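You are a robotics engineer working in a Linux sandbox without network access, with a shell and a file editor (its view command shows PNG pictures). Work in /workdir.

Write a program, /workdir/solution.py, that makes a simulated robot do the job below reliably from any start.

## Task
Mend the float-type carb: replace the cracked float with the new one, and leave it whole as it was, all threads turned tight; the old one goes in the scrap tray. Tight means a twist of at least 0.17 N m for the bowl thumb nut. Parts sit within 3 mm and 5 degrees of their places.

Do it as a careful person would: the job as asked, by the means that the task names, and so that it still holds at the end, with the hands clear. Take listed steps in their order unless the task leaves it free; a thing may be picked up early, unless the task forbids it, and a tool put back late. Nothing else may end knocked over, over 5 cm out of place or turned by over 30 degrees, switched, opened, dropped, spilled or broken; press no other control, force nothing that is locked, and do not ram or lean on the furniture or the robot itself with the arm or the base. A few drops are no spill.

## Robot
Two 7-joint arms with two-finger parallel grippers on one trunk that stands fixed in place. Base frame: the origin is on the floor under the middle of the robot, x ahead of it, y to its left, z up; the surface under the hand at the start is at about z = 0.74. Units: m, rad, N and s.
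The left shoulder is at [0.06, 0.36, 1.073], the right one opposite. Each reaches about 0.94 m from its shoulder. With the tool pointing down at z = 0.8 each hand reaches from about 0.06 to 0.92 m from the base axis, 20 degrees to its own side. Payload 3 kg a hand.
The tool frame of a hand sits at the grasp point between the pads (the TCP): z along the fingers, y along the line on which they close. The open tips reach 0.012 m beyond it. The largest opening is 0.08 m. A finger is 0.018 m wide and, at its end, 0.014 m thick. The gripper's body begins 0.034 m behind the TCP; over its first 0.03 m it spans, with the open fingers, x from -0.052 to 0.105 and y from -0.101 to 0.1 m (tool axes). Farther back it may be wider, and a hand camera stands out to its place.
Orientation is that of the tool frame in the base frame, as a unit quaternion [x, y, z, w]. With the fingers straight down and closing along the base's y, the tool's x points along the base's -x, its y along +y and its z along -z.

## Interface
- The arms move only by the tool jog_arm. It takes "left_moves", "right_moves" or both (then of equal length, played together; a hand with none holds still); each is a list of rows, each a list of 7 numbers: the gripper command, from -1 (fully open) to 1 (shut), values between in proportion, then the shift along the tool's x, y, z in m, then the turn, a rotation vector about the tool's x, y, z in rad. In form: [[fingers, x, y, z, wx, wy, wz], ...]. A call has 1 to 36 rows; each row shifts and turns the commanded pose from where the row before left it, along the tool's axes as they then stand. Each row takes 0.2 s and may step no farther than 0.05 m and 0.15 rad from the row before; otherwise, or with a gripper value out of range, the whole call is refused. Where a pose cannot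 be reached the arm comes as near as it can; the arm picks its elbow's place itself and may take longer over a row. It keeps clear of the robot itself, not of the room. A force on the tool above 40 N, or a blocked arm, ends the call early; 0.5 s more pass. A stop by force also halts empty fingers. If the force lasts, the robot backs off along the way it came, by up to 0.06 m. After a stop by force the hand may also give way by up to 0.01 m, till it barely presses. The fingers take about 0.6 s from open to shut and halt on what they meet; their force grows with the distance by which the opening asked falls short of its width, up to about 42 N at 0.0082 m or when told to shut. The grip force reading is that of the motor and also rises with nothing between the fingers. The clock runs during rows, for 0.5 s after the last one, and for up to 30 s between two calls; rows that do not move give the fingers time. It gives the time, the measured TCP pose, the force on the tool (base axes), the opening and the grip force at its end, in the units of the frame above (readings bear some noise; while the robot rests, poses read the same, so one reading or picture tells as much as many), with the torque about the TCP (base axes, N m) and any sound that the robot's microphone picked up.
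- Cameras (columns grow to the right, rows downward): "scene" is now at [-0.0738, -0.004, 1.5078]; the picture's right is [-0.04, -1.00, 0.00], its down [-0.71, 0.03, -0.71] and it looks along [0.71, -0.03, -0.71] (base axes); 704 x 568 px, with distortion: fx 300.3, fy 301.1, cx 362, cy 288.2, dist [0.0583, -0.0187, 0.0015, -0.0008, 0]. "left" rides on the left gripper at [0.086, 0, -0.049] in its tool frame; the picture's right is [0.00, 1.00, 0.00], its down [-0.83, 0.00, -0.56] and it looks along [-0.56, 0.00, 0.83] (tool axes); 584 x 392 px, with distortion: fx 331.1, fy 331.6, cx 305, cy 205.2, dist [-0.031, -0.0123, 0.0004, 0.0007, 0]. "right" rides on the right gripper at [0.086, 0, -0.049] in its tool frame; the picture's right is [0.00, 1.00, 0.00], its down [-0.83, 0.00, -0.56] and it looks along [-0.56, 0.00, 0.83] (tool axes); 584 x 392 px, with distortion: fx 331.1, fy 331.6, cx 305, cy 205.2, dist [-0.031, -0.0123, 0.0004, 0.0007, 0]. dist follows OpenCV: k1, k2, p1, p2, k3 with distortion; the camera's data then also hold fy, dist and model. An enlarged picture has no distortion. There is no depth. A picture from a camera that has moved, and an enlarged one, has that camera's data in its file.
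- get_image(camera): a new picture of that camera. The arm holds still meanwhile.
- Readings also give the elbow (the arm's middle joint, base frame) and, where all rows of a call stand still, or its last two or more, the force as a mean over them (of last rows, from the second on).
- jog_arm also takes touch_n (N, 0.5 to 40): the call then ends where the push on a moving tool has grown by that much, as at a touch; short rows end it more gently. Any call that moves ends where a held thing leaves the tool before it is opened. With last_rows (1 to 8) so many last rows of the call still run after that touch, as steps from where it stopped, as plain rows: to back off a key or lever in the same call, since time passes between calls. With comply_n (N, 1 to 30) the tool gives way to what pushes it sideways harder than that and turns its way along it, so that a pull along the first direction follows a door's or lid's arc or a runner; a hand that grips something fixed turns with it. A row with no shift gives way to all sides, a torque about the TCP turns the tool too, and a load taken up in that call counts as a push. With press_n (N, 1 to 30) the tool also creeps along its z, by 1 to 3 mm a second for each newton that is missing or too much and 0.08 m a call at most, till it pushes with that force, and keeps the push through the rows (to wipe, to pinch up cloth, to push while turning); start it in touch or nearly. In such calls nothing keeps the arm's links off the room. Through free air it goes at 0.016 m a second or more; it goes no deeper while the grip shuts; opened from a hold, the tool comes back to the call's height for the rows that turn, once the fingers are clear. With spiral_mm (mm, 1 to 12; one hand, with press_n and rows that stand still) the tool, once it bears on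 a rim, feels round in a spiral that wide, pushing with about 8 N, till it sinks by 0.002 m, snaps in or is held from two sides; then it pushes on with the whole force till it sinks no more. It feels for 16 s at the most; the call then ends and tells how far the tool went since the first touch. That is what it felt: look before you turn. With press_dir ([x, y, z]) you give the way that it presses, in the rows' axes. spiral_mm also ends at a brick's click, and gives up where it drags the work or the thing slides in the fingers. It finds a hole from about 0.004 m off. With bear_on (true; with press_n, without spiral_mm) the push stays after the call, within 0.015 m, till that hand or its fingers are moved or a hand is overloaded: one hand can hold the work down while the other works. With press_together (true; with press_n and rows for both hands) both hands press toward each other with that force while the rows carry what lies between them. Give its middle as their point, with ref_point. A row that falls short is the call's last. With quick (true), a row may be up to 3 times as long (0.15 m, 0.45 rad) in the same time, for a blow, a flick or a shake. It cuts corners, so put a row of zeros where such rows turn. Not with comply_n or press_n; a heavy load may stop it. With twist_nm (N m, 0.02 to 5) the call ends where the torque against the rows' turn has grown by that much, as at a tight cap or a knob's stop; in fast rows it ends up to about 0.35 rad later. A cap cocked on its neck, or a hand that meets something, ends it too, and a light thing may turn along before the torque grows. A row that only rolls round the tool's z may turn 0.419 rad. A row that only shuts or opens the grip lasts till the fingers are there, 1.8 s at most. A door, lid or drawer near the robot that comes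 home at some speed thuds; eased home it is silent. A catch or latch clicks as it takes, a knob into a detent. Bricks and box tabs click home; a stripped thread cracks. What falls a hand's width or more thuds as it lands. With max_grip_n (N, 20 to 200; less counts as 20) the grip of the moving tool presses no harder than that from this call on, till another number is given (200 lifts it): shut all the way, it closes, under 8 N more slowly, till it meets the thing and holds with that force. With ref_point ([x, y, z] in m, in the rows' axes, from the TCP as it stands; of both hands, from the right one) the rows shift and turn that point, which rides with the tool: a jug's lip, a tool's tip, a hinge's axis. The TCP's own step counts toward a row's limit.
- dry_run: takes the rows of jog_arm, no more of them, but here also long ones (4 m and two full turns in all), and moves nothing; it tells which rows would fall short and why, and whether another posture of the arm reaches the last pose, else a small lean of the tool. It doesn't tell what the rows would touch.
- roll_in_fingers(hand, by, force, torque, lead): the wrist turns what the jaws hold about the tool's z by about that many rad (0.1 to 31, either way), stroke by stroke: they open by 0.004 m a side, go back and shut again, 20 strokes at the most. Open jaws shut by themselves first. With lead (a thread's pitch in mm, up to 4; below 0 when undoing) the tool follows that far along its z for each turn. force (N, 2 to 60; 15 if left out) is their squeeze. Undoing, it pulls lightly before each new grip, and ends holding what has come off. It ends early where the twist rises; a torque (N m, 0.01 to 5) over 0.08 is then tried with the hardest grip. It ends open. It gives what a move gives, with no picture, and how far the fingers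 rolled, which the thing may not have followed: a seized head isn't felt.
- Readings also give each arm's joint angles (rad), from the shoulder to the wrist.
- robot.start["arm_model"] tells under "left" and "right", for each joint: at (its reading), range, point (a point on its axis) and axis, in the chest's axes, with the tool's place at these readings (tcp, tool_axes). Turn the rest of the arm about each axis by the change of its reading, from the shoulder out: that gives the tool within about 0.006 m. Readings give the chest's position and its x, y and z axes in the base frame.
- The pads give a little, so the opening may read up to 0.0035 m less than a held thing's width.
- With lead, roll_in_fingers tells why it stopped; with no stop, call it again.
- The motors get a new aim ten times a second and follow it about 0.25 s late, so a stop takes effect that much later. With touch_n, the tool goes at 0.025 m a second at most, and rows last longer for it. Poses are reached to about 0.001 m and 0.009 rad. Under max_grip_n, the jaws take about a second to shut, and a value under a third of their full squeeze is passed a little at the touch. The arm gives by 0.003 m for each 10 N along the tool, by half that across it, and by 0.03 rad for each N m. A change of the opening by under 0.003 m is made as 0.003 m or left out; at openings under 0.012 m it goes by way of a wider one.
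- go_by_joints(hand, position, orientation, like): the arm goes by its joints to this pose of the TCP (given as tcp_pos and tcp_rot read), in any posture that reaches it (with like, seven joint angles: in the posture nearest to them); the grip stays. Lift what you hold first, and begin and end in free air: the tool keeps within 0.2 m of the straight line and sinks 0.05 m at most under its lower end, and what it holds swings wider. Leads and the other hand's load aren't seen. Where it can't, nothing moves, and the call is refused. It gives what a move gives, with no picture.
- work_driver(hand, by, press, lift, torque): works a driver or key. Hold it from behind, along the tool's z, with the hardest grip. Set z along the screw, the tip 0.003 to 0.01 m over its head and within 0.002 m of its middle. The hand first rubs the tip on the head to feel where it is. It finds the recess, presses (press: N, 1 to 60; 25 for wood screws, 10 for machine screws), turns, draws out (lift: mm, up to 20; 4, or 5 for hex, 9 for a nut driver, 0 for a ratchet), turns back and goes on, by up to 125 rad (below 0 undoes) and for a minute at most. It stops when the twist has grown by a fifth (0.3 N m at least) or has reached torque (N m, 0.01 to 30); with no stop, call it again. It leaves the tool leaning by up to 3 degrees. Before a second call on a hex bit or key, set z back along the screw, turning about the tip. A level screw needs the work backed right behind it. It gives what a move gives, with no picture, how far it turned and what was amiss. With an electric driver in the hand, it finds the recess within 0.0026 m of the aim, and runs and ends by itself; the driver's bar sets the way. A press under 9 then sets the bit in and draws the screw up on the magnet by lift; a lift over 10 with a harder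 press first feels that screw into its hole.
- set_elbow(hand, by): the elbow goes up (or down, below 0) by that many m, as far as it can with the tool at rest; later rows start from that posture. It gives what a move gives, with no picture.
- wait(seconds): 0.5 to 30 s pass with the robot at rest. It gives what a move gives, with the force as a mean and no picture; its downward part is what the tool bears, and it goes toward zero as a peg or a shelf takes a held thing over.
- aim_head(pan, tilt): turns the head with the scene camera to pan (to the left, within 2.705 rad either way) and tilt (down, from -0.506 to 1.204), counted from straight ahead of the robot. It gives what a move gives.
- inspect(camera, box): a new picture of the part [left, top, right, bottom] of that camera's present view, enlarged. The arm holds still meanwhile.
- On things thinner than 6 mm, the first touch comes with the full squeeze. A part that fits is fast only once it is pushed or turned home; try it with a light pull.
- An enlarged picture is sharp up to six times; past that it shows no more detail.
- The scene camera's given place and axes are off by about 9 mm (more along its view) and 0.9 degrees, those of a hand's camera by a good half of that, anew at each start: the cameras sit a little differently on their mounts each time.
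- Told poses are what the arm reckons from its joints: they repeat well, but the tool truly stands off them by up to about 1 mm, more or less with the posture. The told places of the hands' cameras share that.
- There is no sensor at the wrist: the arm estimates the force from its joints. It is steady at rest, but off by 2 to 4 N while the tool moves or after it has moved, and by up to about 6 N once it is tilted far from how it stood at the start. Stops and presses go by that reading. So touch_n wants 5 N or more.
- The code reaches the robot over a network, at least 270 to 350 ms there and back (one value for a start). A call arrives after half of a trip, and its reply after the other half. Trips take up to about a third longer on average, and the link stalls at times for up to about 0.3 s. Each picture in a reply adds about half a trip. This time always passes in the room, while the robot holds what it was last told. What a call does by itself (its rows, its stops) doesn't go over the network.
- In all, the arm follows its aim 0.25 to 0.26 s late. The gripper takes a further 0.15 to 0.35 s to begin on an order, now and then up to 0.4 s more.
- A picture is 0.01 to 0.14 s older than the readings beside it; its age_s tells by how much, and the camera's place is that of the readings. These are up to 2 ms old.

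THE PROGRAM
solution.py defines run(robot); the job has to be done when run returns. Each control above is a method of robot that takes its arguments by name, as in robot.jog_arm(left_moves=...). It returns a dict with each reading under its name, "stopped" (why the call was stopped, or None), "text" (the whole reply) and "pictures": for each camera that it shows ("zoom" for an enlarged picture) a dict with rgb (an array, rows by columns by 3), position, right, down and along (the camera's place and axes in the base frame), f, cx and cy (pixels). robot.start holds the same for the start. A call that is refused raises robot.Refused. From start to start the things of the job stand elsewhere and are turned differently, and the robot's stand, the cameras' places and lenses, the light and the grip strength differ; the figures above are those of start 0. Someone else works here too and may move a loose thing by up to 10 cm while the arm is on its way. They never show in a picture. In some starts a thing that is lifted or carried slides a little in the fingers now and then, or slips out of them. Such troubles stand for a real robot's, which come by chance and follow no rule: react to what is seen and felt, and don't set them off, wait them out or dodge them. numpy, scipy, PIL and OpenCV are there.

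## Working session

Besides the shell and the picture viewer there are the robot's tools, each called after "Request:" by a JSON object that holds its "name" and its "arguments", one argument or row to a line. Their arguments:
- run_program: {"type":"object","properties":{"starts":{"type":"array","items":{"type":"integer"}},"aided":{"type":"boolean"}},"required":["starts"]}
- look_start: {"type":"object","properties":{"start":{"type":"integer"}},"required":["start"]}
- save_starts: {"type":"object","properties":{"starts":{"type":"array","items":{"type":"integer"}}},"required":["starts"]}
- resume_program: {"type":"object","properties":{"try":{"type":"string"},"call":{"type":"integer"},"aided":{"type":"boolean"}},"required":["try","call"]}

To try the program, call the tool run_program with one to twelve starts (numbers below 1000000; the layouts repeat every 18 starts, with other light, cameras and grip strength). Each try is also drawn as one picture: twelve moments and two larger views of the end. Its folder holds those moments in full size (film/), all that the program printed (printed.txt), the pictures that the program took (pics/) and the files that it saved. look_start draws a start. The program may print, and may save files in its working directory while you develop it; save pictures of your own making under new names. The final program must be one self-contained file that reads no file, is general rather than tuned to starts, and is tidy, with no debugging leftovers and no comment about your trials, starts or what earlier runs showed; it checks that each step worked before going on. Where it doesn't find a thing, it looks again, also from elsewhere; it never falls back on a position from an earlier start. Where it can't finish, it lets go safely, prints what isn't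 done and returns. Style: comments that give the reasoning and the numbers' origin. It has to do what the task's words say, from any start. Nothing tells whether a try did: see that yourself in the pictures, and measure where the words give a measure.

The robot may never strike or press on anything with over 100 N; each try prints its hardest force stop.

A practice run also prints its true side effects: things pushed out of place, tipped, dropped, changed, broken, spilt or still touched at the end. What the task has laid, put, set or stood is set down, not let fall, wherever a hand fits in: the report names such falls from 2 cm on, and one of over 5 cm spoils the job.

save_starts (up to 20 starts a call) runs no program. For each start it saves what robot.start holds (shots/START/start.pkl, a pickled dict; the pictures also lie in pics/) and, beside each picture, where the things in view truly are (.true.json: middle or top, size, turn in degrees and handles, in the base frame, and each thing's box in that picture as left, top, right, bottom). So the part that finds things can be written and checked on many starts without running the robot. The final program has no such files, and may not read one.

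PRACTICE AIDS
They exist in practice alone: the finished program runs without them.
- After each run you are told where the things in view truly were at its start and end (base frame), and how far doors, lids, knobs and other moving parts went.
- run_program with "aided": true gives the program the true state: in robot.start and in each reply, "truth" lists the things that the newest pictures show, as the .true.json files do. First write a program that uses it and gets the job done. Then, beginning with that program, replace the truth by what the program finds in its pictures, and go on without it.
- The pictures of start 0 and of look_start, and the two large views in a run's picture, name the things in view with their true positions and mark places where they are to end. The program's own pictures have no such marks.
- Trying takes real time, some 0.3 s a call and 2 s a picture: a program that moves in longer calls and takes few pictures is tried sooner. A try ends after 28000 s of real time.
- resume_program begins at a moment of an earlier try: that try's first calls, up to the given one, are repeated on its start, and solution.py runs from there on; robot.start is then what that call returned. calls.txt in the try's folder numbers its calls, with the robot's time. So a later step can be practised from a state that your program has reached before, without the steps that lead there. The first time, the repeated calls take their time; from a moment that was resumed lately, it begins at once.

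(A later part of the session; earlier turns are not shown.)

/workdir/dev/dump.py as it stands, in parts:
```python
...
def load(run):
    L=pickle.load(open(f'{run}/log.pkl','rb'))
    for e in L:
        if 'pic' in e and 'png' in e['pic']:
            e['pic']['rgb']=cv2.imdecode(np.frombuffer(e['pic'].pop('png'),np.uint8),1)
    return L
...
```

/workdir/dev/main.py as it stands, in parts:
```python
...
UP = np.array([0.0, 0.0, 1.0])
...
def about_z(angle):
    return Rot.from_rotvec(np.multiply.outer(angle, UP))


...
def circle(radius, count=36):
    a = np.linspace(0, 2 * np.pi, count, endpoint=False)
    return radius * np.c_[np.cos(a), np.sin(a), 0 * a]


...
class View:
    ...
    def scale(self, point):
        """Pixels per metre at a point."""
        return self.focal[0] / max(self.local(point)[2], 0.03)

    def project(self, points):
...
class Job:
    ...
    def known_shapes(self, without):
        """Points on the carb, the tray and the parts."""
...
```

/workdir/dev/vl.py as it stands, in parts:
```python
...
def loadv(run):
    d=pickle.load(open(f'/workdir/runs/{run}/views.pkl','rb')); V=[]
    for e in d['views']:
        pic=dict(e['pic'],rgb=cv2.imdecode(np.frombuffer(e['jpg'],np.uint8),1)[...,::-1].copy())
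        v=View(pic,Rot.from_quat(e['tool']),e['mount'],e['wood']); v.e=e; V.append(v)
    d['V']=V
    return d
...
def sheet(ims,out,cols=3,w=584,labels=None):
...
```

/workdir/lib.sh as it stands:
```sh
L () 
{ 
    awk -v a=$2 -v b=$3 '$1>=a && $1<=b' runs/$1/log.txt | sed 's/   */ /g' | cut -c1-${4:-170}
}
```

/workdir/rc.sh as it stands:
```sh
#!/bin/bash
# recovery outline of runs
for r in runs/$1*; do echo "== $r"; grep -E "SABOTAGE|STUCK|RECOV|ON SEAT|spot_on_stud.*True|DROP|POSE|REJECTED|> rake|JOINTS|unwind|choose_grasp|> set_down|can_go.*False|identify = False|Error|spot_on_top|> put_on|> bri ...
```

```bash
cd /workdir; python dev/sm.py 035; ./rc.sh 035_start130 . 170; ./rc.sh 034_start121 . 150; ./rc.sh 034_start123 . 150
```

```text
start125  spiral1 rolls 0.035 | float:z0.802 y-91 bowl:z0.798 washer:z0.836 nut:z0.84
start126   rolls 0.035 | float:z0.802 y-90 bowl:z0.798 washer:z0.836 nut:z0.84
start127   rolls 0.384 | float:z0.802 y-90 bowl:z0.798 washer:z0.836 nut:z0.84
start128   rolls 0.0 | float:z0.802 y-89 bowl:z0.798 washer:z0.836 nut:z0.84
start129 calibrate2 park5 take6  rolls 0.017 | float:z0.802 y-90 bowl:z0.798 washer:z0.836 nut:z0.84
start130 calibrate2 park6 take7  rolls 0.035 | float:z0.802 y-90 bowl:z0.798 washer:z0.836 nut:z0.84
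    drop 87 thumb nut  [ 0.6695 -0.0002 0.8996] [0.6684 0.0004 0.9004] -> ([0.688, 0.166, 0.752], 90)
== runs/035_start130
35 POSE new float [0.75 0.0944 0.7482] -> [0.75 0.0944 0.7498] [0. 0. 1.] TRUE [0.748, 0.096] z[0.74, 0.759] yaw-28.0 tilt0
39 > bring thumb nut bench
87 DROP thumb nut between [ 0.6695 -0.0002 0.8996] [0.6684 0.0004 0.9004]
93 > spot_on_top thumb nut 0.094
99 < identify = False 
99 < spot_on_top = False 
99 > spot_on_top thumb nut 0.081
101 < identify = False 
101 < spot_on_top = False 
101 > spot_on_top thumb nut 0.06
103 < identify = False 
103 < spot_on_top = False 
108 POSE thumb nut [0.6908 0.1643 0.7518] -> [0.6908 0.1643 0.7525] [ 0.99 -0.14 -0.02] TRUE [0.688, 0.166] z[0.735, 0.769] yaw82.0 tilt90
108 > bring fibre washer bench
116 > set_down fibre washer [ 0.5404 -0.032 0.7403] -0 0
123 > bring float bowl bench
131 > set_down float bowl [0.5244 0.072 0.7403] -0 0
138 > bring cracked float tray
150 > set_down cracked float [ 0.6584 -0.1329 0.7443] 1.8
157 > bring new float carb
162 POSE new float [0.7556 0.1068 0.7508] -> [0.7556 0.1068 0.7498] [0. 0. 1.] TRUE [0.756, 0.107] z[0.74, 0.759] yaw-46.0 tilt0
168 < choose_grasp new float True = (left,0,0) TRUE [0.756, 0.107] z[0.74, 0.759] yaw-46.0 tilt0
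199 > set_down new float [ 0.5004 -0.08 0.7403] 0 0
208 < choose_grasp new float True = (right,0,0) TRUE [0.499, -0.08] z[0.74, 0.759] yaw-46.0 tilt0
217 > put_on new float
231 < spot_on_stud new float 0 = True TRUE [0.67, 0.0] z[0.802, 0.821] yaw-90.0 tilt0
231 > bring float bowl carb
233 < choose_grasp float bowl True = (right,0,0) TRUE [0.523, 0.072] z[0.74, 0.778] yaw-90.0 tilt0
240 > put_on float bowl
251 < spot_on_stud float bowl 0 = True TRUE [0.67, 0.0] z[0.798, 0.837] yaw-90.0 tilt0
251 > bring fibre washer carb
253 < choose_grasp fibre washer True = (right,0,0) TRUE [0.54, -0.032] z[0.74, 0.744] yaw-85.0 tilt0
262 > put_on fibre washer
275 < spot_on_stud fibre washer 0 = True TRUE [0.67, 0.0] z[0.837, 0.841] yaw-84.0 tilt0
275 > bring thumb nut carb
280 POSE thumb nut [0.691 0.1644 0.7513] -> [0.691 0.1644 0.7525] [ 0.99 -0.15 -0.03] TRUE [0.688, 0.166] z[0.735, 0.769] yaw82.0 tilt90
280 < choose_grasp thumb nut True = (left,-0.1475,0) TRUE [0.688, 0.166] z[0.735, 0.769] yaw82.0 tilt90
295 > set_down thumb nut [ 0.4924 -0.056 0.7403] -0.8 -0.032
314 < identify = False 
322 POSE thumb nut [ 0.4917 -0.0552 0.7553] -> [ 0.4917 -0.0552 0.7524] [ 0.72 -0.7 -0.01] TRUE [0.49, -0.056] z[0.735, 0.769] yaw45.0 tilt90
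323 < choose_grasp thumb nut True = (right,-0.7733,0.87) TRUE [0.49, -0.056] z[0.735, 0.769] yaw45.0 tilt90
336 > set_down thumb nut [ 0.5404 -0.032 0.7403] -0 -0.5
346 POSE thumb nut [ 0.5401 -0.0315 0.7485] -> [ 0.5401 -0.0315 0.7498] [0. 0. 1.] TRUE [0.539, -0.031] z[0.74, 0.754] yaw140.0 tilt0
346 < choose_grasp thumb nut True = (right,0,0) TRUE [0.539, -0.031] z[0.74, 0.754] yaw140.0 tilt0
353 > put_on thumb nut
406 < spot_on_stud thumb nut 0 = True TRUE [0.67, 0.0] z[0.84, 0.854] yaw0.0 tilt0
416 < spot_on_stud thumb nut 0 = True TRUE [0.67, 0.0] z[0.84, 0.854] yaw-1.0 tilt0
== runs/034_start121
35 POSE new float [0.6444 0.1023 0.749 ] -> [0.6444 0.1023 0.7504] [0. 0. 1.] TRUE [0.643, 0.101] z[0.74, 0.759] yaw76.0 tilt0
39 > bring thumb nut bench
88 > set_down thumb nut [0.5829 0.0693 0.7409] 0 0
95 > bring fibre washer bench
103 > set_down fibre washer [0.5829 0.1493 0.7409] 0 0
110 > bring float bowl bench
118 > set_down float bowl [0.5989 0.2133 0.7409] 0 0
125 > bring cracked float tray
137 > set_down cracked float [ 0.6576 -0.034 0.7449] -0.3
144 > bring new float carb
149 < choose_grasp new float True = (left,-0.3491,-0.35) TRUE [0.643, 0.101] z[0.74, 0.759] yaw76.0 tilt0
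160 > set_down new float [0.5349 0.0133 0.7409] 0 -0.35
169 < choose_grasp new float True = (left,0,0) TRUE [0.536, 0.012] z[0.74, 0.759] yaw96.0 tilt0
176 > put_on new float
190 < spot_on_stud new float 0 = True TRUE [0.72, 0.101] z[0.802, 0.821] yaw-90.0 tilt0
190 > bring float bowl carb
196 < choose_grasp float bowl True = (left,0.3491,0) TRUE [0.598, 0.214] z[0.74, 0.778] yaw-89.0 tilt0
203 > put_on float bowl
215 < spot_on_stud float bowl 0 = True TRUE [0.72, 0.101] z[0.798, 0.837] yaw-109.0 tilt0
215 > bring fibre washer carb
217 < choose_grasp fibre washer True = (left,0,0) TRUE [0.581, 0.15] z[0.74, 0.744] yaw-85.0 tilt0
227 POSE fibre washer [0.5409 0.0955 0.7422] -> [0.5409 0.0955 0.7429] [0. 0. 1.] TRUE [0.54, 0.094] z[0.74, 0.744] yaw-82.0 tilt0
227 < choose_grasp fibre washer True = (left,-0.1745,0) TRUE [0.54, 0.094] z[0.74, 0.744] yaw-82.0 tilt0
239 > put_on fibre washer
252 < spot_on_stud fibre washer 0 = True TRUE [0.72, 0.099] z[0.837, 0.841] yaw-55.0 tilt0
252 > bring thumb nut carb
254 < choose_grasp thumb nut True = (left,-0.3491,0) TRUE [0.583, 0.07] z[0.74, 0.754] yaw-107.0 tilt0
261 > put_on thumb nut
309 < spot_on_stud thumb nut 0 = True TRUE [0.72, 0.1] z[0.84, 0.854] yaw17.0 tilt0
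319 < spot_on_stud thumb nut 0 = True TRUE [0.72, 0.1] z[0.84, 0.854] yaw-20.0 tilt0
== runs/034_start123
35 POSE new float [0.5439 0.0149 0.7503] -> [0.5439 0.0149 0.7499] [0. 0. 1.] TRUE [0.544, 0.015] z[0.74, 0.759] yaw-25.0 tilt0
39 > bring thumb nut bench
88 > set_down thumb nut [ 0.4923 -0.057 0.7404] -0 0
95 > bring fibre washer bench
103 > set_down fibre washer [0.4923 0.047 0.7404] -0 0
110 > bring float bowl bench
118 > set_down float bowl [0.5803 0.087 0.7404] -0 0
125 > bring cracked float tray
137 > set_down cracked float [ 0.7029 -0.1593 0.7444] 1
144 > bring new float carb
148 < choose_grasp new float True = (right,0.3491,0) TRUE [0.544, 0.015] z[0.74, 0.759] yaw-25.0 tilt0
158 POSE new float [0.5186 0.0929 0.7494] -> [0.5186 0.0929 0.7499] [0. 0. 1.] TRUE [0.518, 0.093] z[0.74, 0.759] yaw-29.0 tilt0
160 < choose_grasp new float True = (right,0.3491,0) TRUE [0.518, 0.093] z[0.74, 0.759] yaw-29.0 tilt0
167 > put_on new float
183 < spot_on_stud new float 0 = True TRUE [0.67, -0.001] z[0.802, 0.821] yaw-90.0 tilt0
183 > bring float bowl carb
189 < choose_grasp float bowl True = (right,0,0) TRUE [0.579, 0.088] z[0.74, 0.778] yaw-90.0 tilt0
196 > put_on float bowl
206 < spot_on_stud float bowl 0 = True TRUE [0.671, 0.0] z[0.798, 0.837] yaw-90.0 tilt0
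206 > bring fibre washer carb
208 < choose_grasp fibre washer True = (right,0,0) TRUE [0.492, 0.048] z[0.74, 0.744] yaw-90.0 tilt0
219 > put_on fibre washer
229 < spot_on_stud fibre washer 0 = True TRUE [0.671, 0.0] z[0.837, 0.841] yaw-90.0 tilt0
229 > bring thumb nut carb
231 < choose_grasp thumb nut True = (right,0,0) TRUE [0.491, -0.057] z[0.74, 0.754] yaw97.0 tilt0
238 > put_on thumb nut
289 < spot_on_stud thumb nut 0 = True TRUE [0.67, 0.0] z[0.84, 0.854] yaw-26.0 tilt0
299 < spot_on_stud thumb nut 0 = True TRUE [0.67, 0.0] z[0.84, 0.854] yaw-39.0 tilt0
```

```bash
cd /workdir; . ./lib.sh; L 033_start10 160 190 200; grep -hi "crack\b\|cracks\|thud\|click\|sound" runs/03[45]*/log.txt | sed 's/^ *[0-9]* *[0-9.]* *//' | sort | uniq -c | sort -rn | head
```

```text
160 297.3 . r 2 [0.6602 0.0971 0.8763] y0.01 ax0.006,-0.002 F [-2.0, 0.5, -0.3] Tz -0.02 w 0.0264 j 0.5 0.9 0.2 
160 297.3 | heard: thud
160 297.3 > find fibre washer
160 297.3 > spot fibre washer [0.6605 0.0974 0.9014] 0
161 298.3 . r 1 [0.6604 0.097 0.9006] y0.01 ax0.004,-0.002 F [-0.8, 0.1, -0.3] Tz 0.13 w 0.0264 j 0.5 0.8 0.2 
162 299.4 . r 1 [0.6604 0.0973 0.9021] y0.01 ax0.006,-0.002 F [-1.2, 0.5, 1.4] Tz 0.03 w 0.0264 j 0.5 0.8 0.2 
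163 299.4 > identify fibre washer ([0.66 0.0971 0.7474],[0.6587 0.0954 0.7474],[ 0.5938 -0.0185 0.7414]) 0.012
164 299.4 < locate v33 fibre washer <61> 0.012 (0.003,0.003,0.002) = S([0.6602 0.0974 0.7514] ax=[ 0.02 0. -1. ] e=0.90 c=1.00) TRUE [0.659, 0.096] z[0.746, 0.75] yaw-24.0 tilt180 [0.4s]
165 302.6 . r 2 [0.6607 0.1671 0.901 ] y0.00 ax0.002,-0.004 F [-0.5, 0.9, -0.4] Tz 0.12 w 0.0264 j 0.6 1.1 0.2 
166 302.6 < locate v34 fibre washer <61> 0.012 (0.003,0.003,0.002) = S([0.6602 0.0974 0.7511] ax=[ 0.02 0.01 -1. ] e=0.81 c=1.00) TRUE [0.659, 0.096] z[0.746, 0.75] yaw-24.0 tilt180 [0.5s]
166 302.6 crossing [0.6603 0.0974 0.7492] 0.1
166 302.6 POSE fibre washer [0.6603 0.0974 0.7492] -> [0.6603 0.0974 0.7494] [0. 0. 1.] TRUE [0.659, 0.096] z[0.746, 0.75] yaw-24.0 tilt180
166 302.6 < identify = True 
166 302.6 < spot = True 
166 302.6 > take fibre washer True
167 305.0 . r 3 [0.6194 0.1168 0.9811] y0.00 ax0.004,-0.002 F [-0.8, 1.0, 0.0] Tz 0.2 w 0.0264 j 0.6 0.7 0.2 
169 306.7 . r 1 [0.6209 0.0775 0.9825] y0.00 ax0.004,-0.002 F [-1.7, 2.0, 1.1] Tz 0.1 w 0.0264 j 0.5 0.6 0.2 
170 306.7 < stereo v36 v35 0.7414 = <(1535, 3)> [0.4s]
170 306.7 < choose_grasp fibre washer True = None TRUE [0.659, 0.096] z[0.746, 0.75] yaw-24.0 tilt180 [0.5s]
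170 306.7 > rake fibre washer
171 306.7 < can_go [0.6657 0.1087 0.7662] 2.4 0.87 = False [0.0s]
172 306.7 < can_go [0.6703 0.1043 0.7665] -0.8 -0.5 = True [0.0s]
173 311.6 . r 9 [0.6698 0.1051 0.9002] y-0.80 ax0.333,-0.347 F [-0.4, 2.1, -0.6] Tz 0.05 w 0.0 j 0.9 0.9 -0.2 
174 317.1 . r 4 {'touch_n': 8} [0.6697 0.1043 0.7924] y-0.80 ax0.333,-0.346 F [-2.3, 1.5, 2.5] Tz 0.15 w 0.0 j 0.9 1.1 -0.2 STOP in row 4 (right hand): the force on the tool changed by as much as was 
175 318.4 . r 1 {'touch_n': 8} [0.6695 0.1044 0.7923] y-0.80 ax0.333,-0.346 F [-2.4, 0.6, 2.1] Tz 0.04 w 0.0 j 0.9 1.1 -0.2 STOP in row 1 (right hand): the force on the tool changed by as much as was 
176 319.8 . r 3 [0.6697 0.1046 0.9009] y-0.80 ax0.333,-0.344 F [-0.9, 1.2, 0.5] Tz 0.14 w 0.0 j 0.9 0.9 -0.2 
176 319.8 < take = False 
176 319.8 > find fibre washer
176 319.8 > spot fibre washer [0.6603 0.0974 0.9014] 0
177 322.4 . r 9 [0.6615 0.0965 0.9024] y0.00 ax-0.004,-0.004 F [-1.9, 1.3, -1.1] Tz -0.07 w 0.0602 j 0.5 0.9 0.2 
178 322.4 < spot = True 
178 322.4 > take fibre washer True
178 322.4 < choose_grasp fibre washer True = None TRUE [0.659, 0.096] z[0.746, 0.75] yaw-24.0 tilt180 [0.1s]
178 322.4 > rake fibre washer
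179 322.4 < can_go [0.6654 0.1084 0.7662] 2.4 0.87 = False [0.0s]
180 322.4 < can_go [0.67 0.1041 0.7665] -0.8 -0.5 = True [0.0s]
181 327.1 . r 10 [0.6695 0.1049 0.9009] y-0.81 ax0.336,-0.348 F [-0.2, 0.6, 0.2] Tz -0.01 w 0.0 j 0.9 0.9 -0.2 
182 332.5 . r 4 {'touch_n': 8} [0.6692 0.1035 0.7925] y-0.80 ax0.336,-0.349 F [0.6, 2.3, 1.0] Tz 0.09 w 0.0 j 0.9 1.1 -0.2 STOP in row 4 (right hand): the force on the tool changed by as much as was a
183 333.8 . r 1 {'touch_n': 8} [0.6691 0.1036 0.7924] y-0.80 ax0.336,-0.349 F [0.8, 1.6, 0.4] Tz 0.0 w 0.0 j 0.9 1.1 -0.2 STOP in row 1 (right hand): the force on the tool changed by as much as was as
184 335.2 . r 3 [0.6688 0.1035 0.9009] y-0.80 ax0.334,-0.348 F [-1.0, 0.3, 0.0] Tz 0.03 w 0.0 j 0.9 0.9 -0.2 
184 335.2 < take = False 
184 335.2 > find fibre washer
184 335.2 > spot fibre washer [0.66 0.0971 0.9014] 0
185 338.0 . r 10 [0.6601 0.0971 0.9015] y0.00 ax-0.004,-0.000 F [-1.0, 0.8, -0.8] Tz 0.16 w 0.0605 j 0.5 0.9 0.2 
186 338.0 < spot = True 
186 338.0 > take fibre washer True
186 338.0 < choose_grasp fibre washer True = None TRUE [0.659, 0.096] z[0.746, 0.75] yaw-24.0 tilt180 [0.1s]
186 338.0 > rake fibre washer
187 338.0 < can_go [0.6656 0.1084 0.7662] 2.4 0.87 = False [0.0s]
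188 338.0 < can_go [0.6701 0.104 0.7665] -0.8 -0.5 = True [0.0s]
189 342.7 . r 10 [0.6701 0.1046 0.9016] y-0.81 ax0.336,-0.347 F [-0.2, 1.6, 1.0] Tz 0.05 w 0.0 j 0.9 0.9 -0.2 
190 348.4 . r 4 {'touch_n': 8} [0.6701 0.1034 0.793 ] y-0.80 ax0.336,-0.347 F [-1.7, 0.6, 1.3] Tz 0.0 w 0.0 j 0.9 1.1 -0.2 STOP in row 4 (right hand): the force on the tool changed by as much as was a
      4 | heard: thud
```

```bash
cd /workdir; cat > dev/traymove.py <<'E'
import glob,pickle,collections,numpy as np
cnt=collections.Counter(); n=0
for f in sorted(glob.glob('/workdir/runs/*/views.pkl')):
    try: d=pickle.load(open(f,'rb'))
    except Exception: continue
    first={}; moved=set()
    if not any(v.get('truth') for v in d['views']): continue
    n+=1
    for v in d['views']:
        for k,t in v['truth'].items():
            if k in ('scrap tray','washer peg','carburetor leaflet','soccer ball','push rod stand') :
                c=np.array(t['centre'][:2]); first.setdefault(k,c)
                if np.linalg.norm(c-first[k])>0.004: moved.add((k,round(float(np.linalg.norm(c-first[k])),2)))
    if moved: print(f.split('/')[-2],moved)
print(n)
E
python dev/traymove.py; cat dev/scen.py | head -90
```

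```text
028_start1 {('carburetor leaflet', 0.01)}
028_start9 {('scrap tray', 0.01)}
032_start1 {('scrap tray', 0.02)}
034_start113 {('soccer ball', 0.01)}
035_start130 {('washer peg', 0.01)}
83


# ================= practice scenario: the hand lets parts fall on purpose =================
class _Enough(Exception): pass
_put_on, _learn = Job.put_on, Job.learn_place
def _scenario(off, plan, seed):
    """plan: (part's attribute, number of drops, sampler(rng) -> (offset from the carb, tilt))"""
    state = {}
    def put_on(self, part):
        if state['left'] == 0:
            _say('RECOVERED', part.name); self.park(part); raise _Enough
        state['left'] -= 1
        offset, tilt = state['sampler'](state['rng']); hand = self.hand; pos = self.carb + offset
        self.travel(at(pos, self.table + TRAVEL), 0.0)
        hand.go(pos, state['rng'].uniform(-0.6, 0.3) * hand.side, tilt, touch_n=15) if tilt == 0 else hand.go(pos, state['rng'].uniform(-0.6, 0.3) * hand.side, tilt)
        _say('SABOTAGE', part.name, offset, tilt)
        hand.jaws(0.07); hand.rise(self.table + TRAVEL); hand.go(hand.pos, 0.0)
        state['dropped'] = True
        raise Stuck('sabotage')
    def learn_place(self):
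        state['rng'] = np.random.default_rng([int(abs(self.robot.start['left_tcp_pos'][0]) * 1e4), seed])
        _learn(self)
        for name in off: self.bring(getattr(self, name), 'bench')
        for name, count, sampler in plan:
            part = getattr(self, name); state.update(left=count, sampler=sampler)
            while True:
                state['dropped'] = False
                try: self.bring(part, 'carb')
                except _Enough: break
                except Stuck as e:
                    if not state['dropped']: _say('STUCK', e); print('STUCK', e); self.hand.jaws(0.07); self.hand.rise(self.table + TRAVEL); break
                    part.pos, part.axis, part.disturbed = at(self.hand.pos, self.table), UP, True
                else:
                    _say('ON SEAT'); self.bring(part, 'bench')
        raise Stuck('scenario over')
    Job.put_on, Job.learn_place = put_on, learn_place
def _near(rng):
    a, r = rng.uniform(-1.5, 1.5), rng.uniform(0.0, 0.06)
    return np.array([-r * np.cos(a), r * np.sin(a), 0.16]), 0.0
def _flip(rng):
    return np.array([rng.uniform(-0.25, -0.2), rng.uniform(-0.05, 0.05), rng.uniform(0.11, 0.13)]), 1.1
def _place(off, name, spots):
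    """Sets a part down at given places (functions of the job), then has it brought back."""
    def learn_place(self):
        _learn(self)
        for n in off: self.bring(getattr(self, n), 'bench')
        part = getattr(self, name)
        for spot in spots:
            self.tried, self.missed = [], []
            for attempt in range(12):
                if attempt % 5 == 4: self.surveys = []
                self.find(part)
                if self.take(part, True): break
            else:
                _say('STUCK'); break
            _say('RECOVERED', attempt)
            if spot is None: break
            pos, yaw = spot(self); _say('SABOTAGE', pos)
            hand = self.hand; self.travel(at(pos, self.table + TRAVEL), yaw); hand.go(pos, touch_n=8); hand.jaws(0.026)
            part.pos, part.axis, part.disturbed = at(pos, self.table), UP, True
        raise Stuck('scenario over')
    Job.learn_place = learn_place
def _by_tray(job):
    mid, turn = job.tray
    walls = [mid + about_z(turn + k * np.pi / 2).apply([0.062, s, 0]) for k in range(4) for s in (-0.025, 0, 0.025)]
    p = min((w for w in walls if job.floor(w) == job.table and apart(w, job.carb) > 0.08), key=lambda w: apart(w, job.carb + [-0.07, 0, 0]))
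    return p + 0.05 * UP, 0.0
def _on_plate(y, x=-0.01):
    return lambda job: (job.carb + [x, y, 0.135], 0.0)
def _in_front(job): return job.carb + [-0.052, 0.0, 0.075], 0.0
```

```bash
cd /workdir/dev; cat vl.py | head -60; python - <<'E'
import pickle
d=pickle.load(open('/workdir/runs/033_start10/views.pkl','rb'))
for i,v in enumerate(d['views'][:40]):
    print(i,v['call'],v['pic']['position'].round(3) if hasattr(v['pic']['position'],'round') else v['pic']['position'], round(v['pic']['f']), [u[0] for u in v['uses'] if u[0]!='fit'][:2])
print(d['carb'])
E
```

```text
import sys,pickle; sys.path.insert(0,'/workdir/dev')
import numpy as np, cv2
import main
from main import *
np.set_printoptions(precision=4,suppress=True,linewidth=200)
def loadv(run):
    d=pickle.load(open(f'/workdir/runs/{run}/views.pkl','rb')); V=[]
    for e in d['views']:
        pic=dict(e['pic'],rgb=cv2.imdecode(np.frombuffer(e['jpg'],np.uint8),1)[...,::-1].copy())
        v=View(pic,Rot.from_quat(e['tool']),e['mount'],e['wood']); v.e=e; V.append(v)
    d['V']=V
    return d
def overlay(v,part=None,pos=None,axis=UP,k=1):
    im=cv2.resize(v.picture['rgb'],None,fx=k,fy=k,interpolation=cv2.INTER_CUBIC).copy()
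    if part is not None:
        f=frame_of(axis); pts,_=part.outline(f.inv().apply(v.eye-pos))
        for p in v.project(pos+f.apply(pts)): cv2.circle(im,tuple(int(a) for a in np.round((p+0.5)*k-0.5)),1,(0,255,0),-1)
    return im
def crop(v,im,p,half,k=1):
    c=(v.project(p)+0.5)*k; r=half*v.scale(p)*k
    M=np.array([[r/120,0,c[0]-r],[0,r/120,c[1]-r]])
    return cv2.warpAffine(im,M,(240,240),flags=cv2.WARP_INVERSE_MAP|cv2.INTER_AREA)
def sheet(ims,out,cols=3,w=584,labels=None):
    ims=[cv2.resize(i,(w,int(i.shape[0]*w/i.shape[1])),interpolation=cv2.INTER_AREA) for i in ims]
    h=max(i.shape[0] for i in ims); rows=-(-len(ims)//cols)
    W=np.zeros((h*rows,w*cols,3),np.uint8)
    for k,i in enumerate(ims):
        i=i.copy()
        if labels: cv2.putText(i,str(labels[k]),(3,14),0,0.5,(255,0,255),1)
        W[k//cols*h:k//cols*h+i.shape[0],k%cols*w:k%cols*w+w]=i
    cv2.imwrite(out,W[...,::-1])
if __name__=='__main__':
    d=loadv(sys.argv[1]); ids=[int(a) for a in sys.argv[4:]]
    sheet([d['V'][i].picture['rgb'] for i in ids],'/workdir/pics/s.png',int(sys.argv[2]),int(sys.argv[3]),ids)
0 4 [-0.077  0.     1.502] 592 ['find_tray', 'find_carbs']
1 6 [0.526 0.04  1.048] 331 ['find_carbs']
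2 8 [0.592 0.048 1.003] 739 ['locate']
3 10 [ 0.666 -0.035  1.004] 727 ['locate']
4 12 [0.756 0.051 1.033] 815 ['locate']
5 14 [0.706 0.1   0.939] 576 ['locate']
6 16 [0.707 0.    0.938] 552 ['locate']
7 18 [0.757 0.05  0.928] 716 ['locate']
8 20 [ 0.671 -0.036  0.928] 724 ['locate']
9 22 [0.584 0.051 0.926] 712 ['locate']
10 28 [0.564 0.05  1.03 ] 331 ['plate_direction']
11 30 [ 0.483 -0.071  0.971] 331 ['find_tray']
12 32 [0.485 0.051 1.05 ] 331 []
13 33 [0.485 0.051 1.05 ] 1235 ['locate']
14 35 [0.464 0.222 0.951] 1132 ['locate']
15 37 [0.404 0.07  1.028] 331 []
16 39 [0.404 0.03  1.03 ] 331 ['stereo']
17 88 [0.434 0.05  0.95 ] 331 ['bare_room']
18 95 [0.446 0.018 0.95 ] 331 []
19 103 [0.434 0.051 0.95 ] 331 ['bare_room']
20 110 [0.398 0.098 0.95 ] 331 []
21 112 [0.398 0.098 0.95 ] 331 []
22 114 [0.397 0.099 0.95 ] 1287 ['locate']
23 116 [0.398 0.099 0.818] 794 ['locate']
24 132 [0.508 0.004 0.95 ] 331 []
25 133 [0.508 0.004 0.95 ] 1286 ['locate']
26 135 [0.508 0.074 0.95 ] 1269 ['locate']
27 143 [0.508 0.004 0.95 ] 331 []
28 144 [0.508 0.004 0.95 ] 1277 ['locate']
29 146 [0.492 0.1   0.951] 1270 ['locate']
30 149 [ 0.53  -0.054  0.917] 1257 ['locate']
31 151 [ 0.529 -0.055  0.788] 767 ['locate']
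32 163 [0.574 0.097 0.951] 331 []
33 164 [0.574 0.097 0.951] 1287 ['locate']
34 166 [0.575 0.167 0.95 ] 1268 ['locate']
35 168 [0.534 0.117 1.031] 331 []
36 170 [0.535 0.078 1.031] 331 ['stereo']
37 178 [0.575 0.097 0.952] 331 []
38 186 [0.574 0.097 0.951] 331 []
39 194 [0.574 0.097 0.951] 331 []
[0.67052821 0.05036129 0.7414    ]
```

```bash
cd /workdir/dev; cat > carbv.py <<'E'
from vl import *
d=loadv('033_start10'); V=d['V']
class J(Job):
    def __init__(s): s.carb=d['carb']; s.facing=d['facing']; s.tray=(np.array([5,5,0.]),0); s.parts=[]
pts=J().known_shapes(None)
ims=[]
for i in (10,32,35,14,2,4):
    v=V[i]; k=3
    if v.picture['f']>1000: continue
    im=cv2.resize(v.picture['rgb'],None,fx=k,fy=k,interpolation=cv2.INTER_CUBIC).copy()
    for p in v.project(pts): cv2.circle(im,tuple(int(a) for a in np.clip(np.round((p+0.5)*k-0.5),-9999,9999)),1,(0,255,0),-1)
    c=(v.project(d['carb']+0.04*UP)+0.5)*k; r=0.085*v.scale(d['carb']+0.04*UP)*k
    M=np.array([[r/240,0,c[0]-r],[0,r/240,c[1]-r]])
    ims.append(cv2.warpAffine(im,M,(480,480),flags=cv2.WARP_INVERSE_MAP|cv2.INTER_AREA))
sheet(ims,'/workdir/pics/s.png',3,480)
E
python carbv.py
```

```text
(no output)
```

View /workdir/pics/s.png

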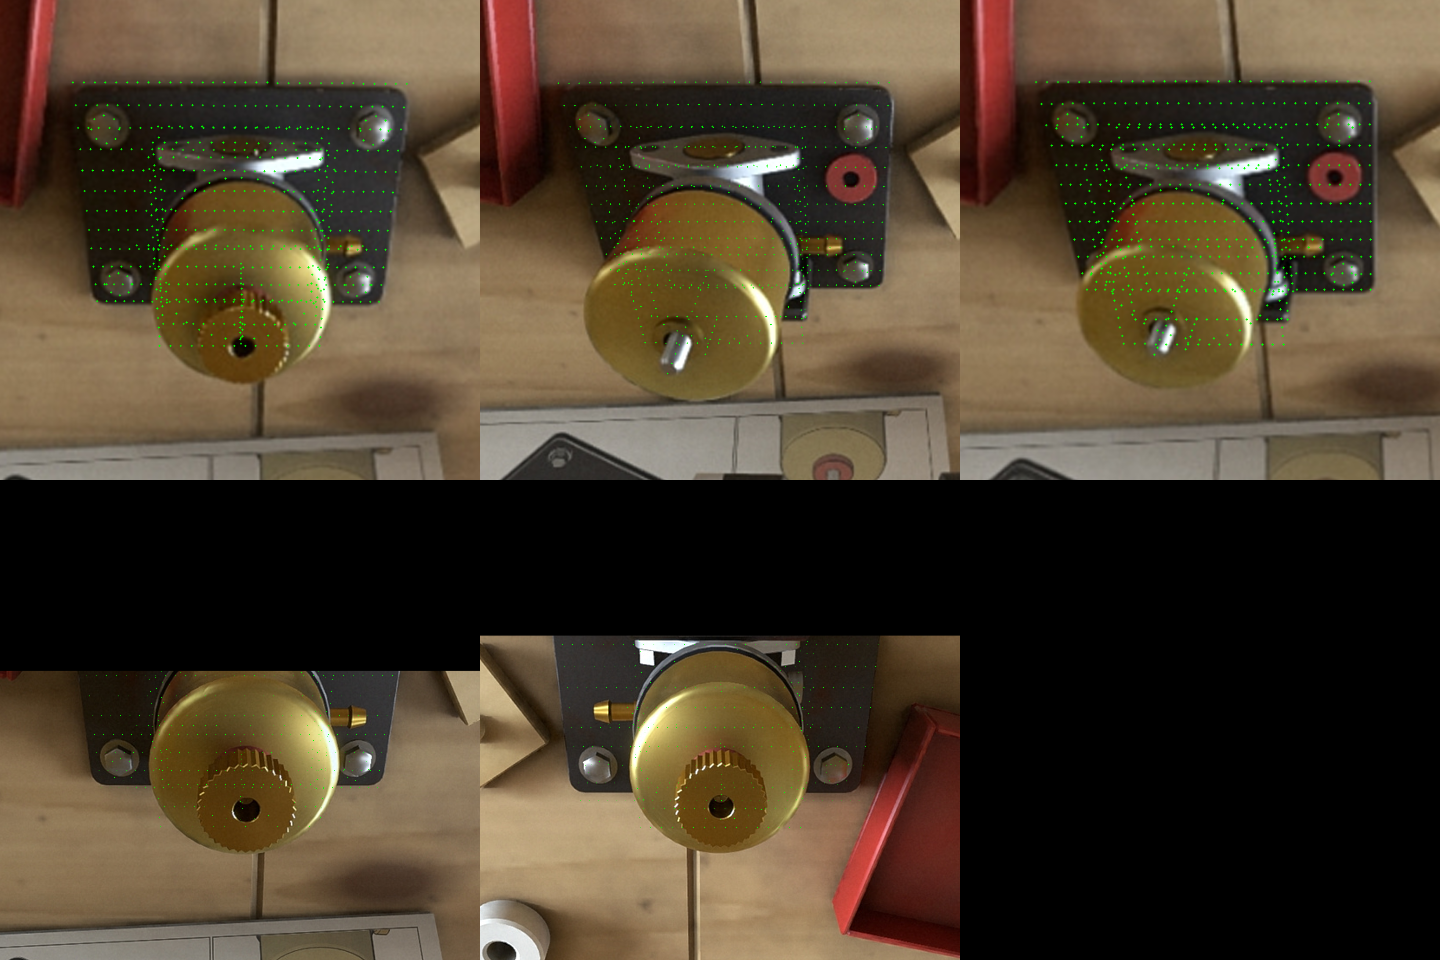

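```bash
cd /workdir/dev; cat >> carbv.py <<'E'
def ray(i,u,w):
    v=V[i]; k=3; c=(v.project(d['carb']+0.04*UP)+0.5)*k; r=0.085*v.scale(d['carb']+0.04*UP)*k
    px=(np.array([u,w])*r/240+c-r+0.5)/k-0.5
    return v,px
def tri(obs):
    obs=[ray(*o) for o in obs]
    r=least_squares(lambda p:np.concatenate([v.project(p)-px for v,px in obs]),d['carb']+0.04*UP)
    return about_z(-d['facing']).apply(r.x-d['carb']).round(4), r.fun.round(1)
print('inlet tip',tri([(10,362,246),(32,842-480,245),(35,1322-960,245),(2,367,716-480),(4,594-480,712-480)]))
print('lever',tri([(32,808-480,321),(35,1289-960,321)]))
print('flange r',tri([(10,324,152),(32,799-480,153),(35,1278-960,154)]))
print('flange l',tri([(10,157,150),(32,631-480,153),(35,1112-960,153)]))
E
python carbv.py; ls /workdir/shots | head -30; python - <<'E'
import json,glob
f=sorted(glob.glob('/workdir/shots/*/pics/*scene*.true.json'))[0]
for t in json.load(open(f)):
    if 'carb' in t['name'] or 'lever' in t['name'] or 'peg' in t['name']: print(t)
E
```

```text
inlet tip (array([-0.0013, -0.0449,  0.0369]), array([ 1. , -2.6,  2.6, -3.7,  2. , -2.6, -2.6,  5. , -0. ,  1.6]))
lever (array([-0.0261, -0.0312,  0.053 ]), array([ 0.1, -0.1, -0.2,  0.1]))
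flange r (array([ 0.0285, -0.0288,  0.031 ]), array([-0. , -0.1,  0.1,  0.1, -0.1, -0. ]))
flange l (array([0.0286, 0.0285, 0.0307]), array([ 0. ,  0.2, -0. , -0.3, -0. ,  0.2]))
0
1
10
11
12
13
14
15
16
17
2
3
4
5
6
7
8
9Traceback (most recent call last):
  File "<stdin>", line 4, in <module>
TypeError: string indices must be integers, not 'str'
```

```bash
cd /workdir/dev; cat >> carbv.py <<'E'
print('inlet tip',tri([(10,362,246),(32,842-480,245),(35,1322-960,245)]))
E
python carbv.py | tail -1; python - <<'E'
import json,glob
f=sorted(glob.glob('/workdir/shots/*/pics/*scene*.true.json'))[0]
j=json.load(open(f)); print(j.keys())
for k,v in j.items():
    if isinstance(v,list):
        for t in v:
            if any(w in t['name'] for w in ('carb','lever','peg')): print(t)
E
```

```text
inlet tip (array([-0.0017, -0.0435,  0.0407]), array([-0.1, -0.2,  0.1,  0.2,  0. , -0. ]))
dict_keys(['time_s', 'things'])
```

```bash
cd /workdir; grep -h "roll {" runs/03[45]*/log.txt | sed 's/.*lead.: 1.0}//' | cut -c1-260 | sed "s/'t': [0-9.]*, //" | sort | uniq -c | sort -rn | head -12; . ./lib.sh; L 034_start114 312 340 170 | grep -v "^.*> \|fit"
```

```text
     10  {'stopped': 'the twist at the wrist rose to the torque asked for', 'fingers rolled': 0.035, 'strokes': 2}
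      3  {'stopped': 'the twist at the wrist rose to the torque asked for', 'fingers rolled': 0.017, 'strokes': 2}
      2  {'stopped': 'the twist at the wrist rose to the torque asked for', 'fingers rolled': 0.0, 'strokes': 2}
      1  {'stopped': 'the twist at the wrist rose to the torque asked for', 'fingers rolled': 2.81, 'strokes': 4}
      1  {'stopped': 'the twist at the wrist rose to the torque asked for', 'fingers rolled': 1.99, 'strokes': 3}
      1  {'stopped': 'the twist at the wrist rose to the torque asked for', 'fingers rolled': 0.733, 'strokes': 2}
      1  {'stopped': 'the twist at the wrist rose to the torque asked for', 'fingers rolled': 0.384, 'strokes': 2}
      1  {'stopped': 'the twist at the wrist rose to the torque asked for', 'fingers rolled': 0.367, 'strokes': 2}
      1  {'stopped': 'the twist at the wrist rose to the torque asked for', 'fingers rolled': 0.209, 'strokes': 2}
312 609.5 . l 2 [0.7205 0.051 0.855 ] y1.00 ax-0.004,0.003 F [1.2, -1.4, 0.6] Tz -0.16 w 0.0231 j 0.6 0.8 -0.2 
313 612.5 . l 12 {'twist_nm': 0.25} [0.7198 0.0495 0.8546] y-1.91 ax-0.000,-0.003 F [-0.2, -2.8, 0.0] Tz -0.01 w 0.0231 j 0.2 0.8 0.3 STOP in row 8 (left hand): the torqu
313 612.5 < screw_on = True 
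314 614.2 . l 2 [0.7198 0.0495 0.8545] y-1.91 ax-0.000,-0.003 F [-0.7, -2.0, -0.1] Tz -0.03 w 0.033 j 0.2 0.8 0.3 
315 615.4 . l 2 [0.7191 0.049 0.9006] y-1.91 ax-0.000,-0.003 F [-0.2, -0.7, 0.1] Tz -0.08 w 0.033 j 0.2 0.8 0.4 
316 618.1 . l 9 [0.7209 0.0517 0.9008] y-3.14 ax-0.002,-0.002 F [2.2, 0.2, -0.2] Tz -0.03 w 0.033 j 0.0 0.8 0.6 
317 618.1 < spot_on_stud thumb nut 0 = True TRUE [0.72, 0.05] z[0.841, 0.855] yaw-156.0 tilt0 [0.1s]
318 623.7 . l 21 [0.7206 0.0496 0.9002] y-0.20 ax-0.001,0.006 F [0.1, -0.1, 1.9] Tz -0.09 w 0.0371 j 0.4 0.8 0.1 
319 626.3 . l 2 {'touch_n': 8} [0.7205 0.0505 0.8559] y-0.20 ax-0.001,0.006 F [2.0, -2.6, 1.3] Tz 0.13 w 0.0371 j 0.4 0.8 0.1 
320 627.3 . l 1 [0.7205 0.0506 0.8552] y-0.20 ax-0.001,0.006 F [1.5, -2.0, 1.1] Tz 0.15 w 0.0371 j 0.4 0.8 0.1 
321 629.0 . l 2 {'max_grip_n': 42} [0.7204 0.0501 0.8541] y-0.20 ax0.001,0.006 F [1.0, -3.7, 1.5] Tz 0.13 w 0.0235 j 0.4 0.8 0.1 
322 631.4 . l 8 [0.7201 0.0498 0.8539] y-1.40 ax0.007,0.002 F [2.0, -4.2, 3.7] Tz 0.13 w 0.0235 j 0.2 0.8 0.3 
323 655.5 roll {'hand': 'left', 'by': 3.0, 'force': 42, 'torque': 0.22, 'lead': 1.0} {'stopped': 'the twist at the wrist rose to the torque asked for', 't': 655.5, 'finge
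324 656.7 . l 2 [0.7205 0.0506 0.854 ] y-2.31 ax0.003,0.003 F [1.1, -1.5, -1.3] Tz 0.03 w 0.034 j 0.1 0.9 0.4 
325 659.0 . l 7 [0.7203 0.0507 0.9001] y-1.39 ax-0.001,0.008 F [0.2, -1.8, 1.2] Tz -0.15 w 0.034 j 0.2 0.8 0.3 
326 662.4 . l 13 [0.7203 0.0503 0.9006] y3.14 ax0.002,-0.004 F [0.2, -1.0, -0.1] Tz 0.0 w 0.034 j 0.0 0.8 0.6 
327 662.4 < spot_on_stud thumb nut 0 = True TRUE [0.72, 0.05] z[0.84, 0.854] yaw-27.0 tilt0 [0.1s]
328 668.0 . l 21 [0.7204 0.0498 0.9003] y-0.20 ax-0.006,0.001 F [-0.2, -1.9, -0.7] Tz -0.09 w 0.0371 j 0.4 0.8 0.1 
329 670.7 . l 2 {'touch_n': 8} [0.72 0.051 0.8554] y-0.20 ax-0.004,0.002 F [-0.3, -0.6, 2.1] Tz 0.1 w 0.0371 j 0.4 0.8 0.1 
330 671.7 . l 1 [0.7201 0.0509 0.8532] y-0.20 ax-0.004,0.002 F [0.7, -1.3, 2.5] Tz 0.08 w 0.0371 j 0.4 0.8 0.1 
331 673.4 . l 2 {'max_grip_n': 42} [0.72 0.0501 0.8536] y-0.20 ax-0.006,0.001 F [0.0, -3.4, 2.1] Tz 0.0 w 0.0231 j 0.4 0.8 0.1 
332 675.8 . l 8 [0.7199 0.0506 0.8538] y-1.39 ax-0.000,0.006 F [-1.5, -3.5, -0.7] Tz 0.13 w 0.0235 j 0.2 0.8 0.3 
333 688.0 roll {'hand': 'left', 'by': 3.0, 'force': 42, 'torque': 0.22, 'lead': 1.0} {'stopped': 'the twist at the wrist rose to the torque asked for', 't': 688.0, 'finge
334 689.3 . l 2 [0.7198 0.0496 0.8535] y-1.56 ax-0.000,0.006 F [0.4, -1.6, 0.0] Tz -0.21 w 0.0343 j 0.2 0.8 0.3 
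335 690.7 . l 2 [0.72 0.0503 0.9008] y-1.39 ax-0.000,0.003 F [3.0, -1.3, 0.5] Tz -0.14 w 0.0343 j 0.2 0.8 0.3 
336 694.1 . l 13 [0.7199 0.0507 0.9001] y3.14 ax0.002,0.006 F [1.5, -1.6, 0.5] Tz -0.04 w 0.0343 j 0.0 0.8 0.6 
337 694.1 < spot_on_stud thumb nut 0 = True TRUE [0.72, 0.05] z[0.84, 0.854] yaw-44.0 tilt0 [0.1s]
338 696.2 . l 2 [0.7198 0.0498 0.9001] y-3.14 ax-0.000,0.006 F [0.9, -1.0, 0.8] Tz -0.06 w 0.0422 j 0.0 0.8 0.6 
339 697.6 . l 3 [0.7193 0.0506 1.0005] y-3.14 ax-0.000,0.006 F [-0.3, -0.3, 0.5] Tz -0.01 w 0.0422 j 0.0 0.7 0.6 
340 702.9 . l 22 [0.4214 0.4606 1.0791] y-0.00 ax0.006,-0.012 F [0.8, -1.6, 0.8] Tz -0.08 w 0.0422 j -0.6 -0.6 0.3 
```

```bash
cd /workdir; ls dev; for r in runs/03[45]*; do echo -n "${r#runs/} "; grep -E "spot_on_stud thumb nut" $r/log.txt | sed 's/.*z\[\(0.[0-9]*\),.*yaw\([-0-9.]*\) .*/\1:\2/' | tr '\n' ' '; grep -h "roll {" $r/log.txt | sed "s/.*rolled': \([0-9.]*\).*/r\1/" | tr '\n' ' '; echo; done; ls runs | head -30
```

```text
carbv.py
debug.py
dump.py
e1.py
e10.py
e11.py
e12.py
e13.py
e2.py
e3.py
e4.py
e5.py
e6.py
e7.py
e8.py
e9.py
ed.py
main.py
main_012.py
main_017.py
main_022.py
main_028.py
mounts.pkl
scen.py
sm.py
t1.py
t10.py
t11.py
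t12.py
t13.py
t14.py
t2.py
t20.py
t21.py
t22.py
t23.py
t24.py
t25.py
t26.py
t27.py
t28.py
t29.py
t3.py
t30.py
t31.py
t32.py
t33.py
t34.py
t4.py
t40.py
t41.py
t42.py
t43.py
t44.py
t45.py
t5.py
t6.py
t7.py
t8.py
t9.py
traymove.py
v1.py
vl.py
xlib.py
034_start113 0.84:-45.0 0.84:-54.0 r0.017 
034_start114 0.841:-156.0 0.84:-27.0 0.84:-44.0 r2.81 r0.035 
034_start115 0.84:13.0 0.84:8.0 r0.367 
034_start116 0.84:-2.0 0.84:-49.0 r0.0 
034_start117 0.841:-164.0 0.84:-23.0 0.84:-32.0 r1.99 r0.035 
034_start118 0.84:-23.0 0.84:-35.0 r0.035 
034_start119 0.84:-4.0 0.84:-48.0 r0.017 
034_start120 0.84:-46.0 0.84:-49.0 r0.035 
034_start121 0.84:17.0 0.84:-20.0 r0.035 
034_start122 0.84:-54.0 0.84:-66.0 r0.035 
034_start123 0.84:-26.0 0.84:-39.0 r0.209 
034_start124 0.841:102.0 0.84:-24.0 0.84:-41.0 r0.733 r0.035 
035_start125 0.84:-56.0 0.84:-64.0 r0.035 
035_start126 0.84:-10.0 0.84:-33.0 r0.035 
035_start127 0.84:-19.0 0.84:-44.0 r0.384 
035_start128 0.84:-41.0 0.84:-48.0 r0.0 
035_start129 0.84:-38.0 0.84:-61.0 r0.017 
035_start130 0.735:82.0 0.735:82.0 0.735:82.0 0.84:0.0 0.84:-1.0 r0.035 
002_start0
003_start0
004_start0
005_start0
006_start0
007_start0
008_start0
009_start0
010_start0
011_start1
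011_start10
011_start11
011_start3
011_start5
011_start7
012_start15
012_start7
013_start15
014_start15
015_start15
016_start1
016_start2
016_start6
016_start7
017_start1
017_start3
017_start6
017_start7
018_start1
019_start1
```

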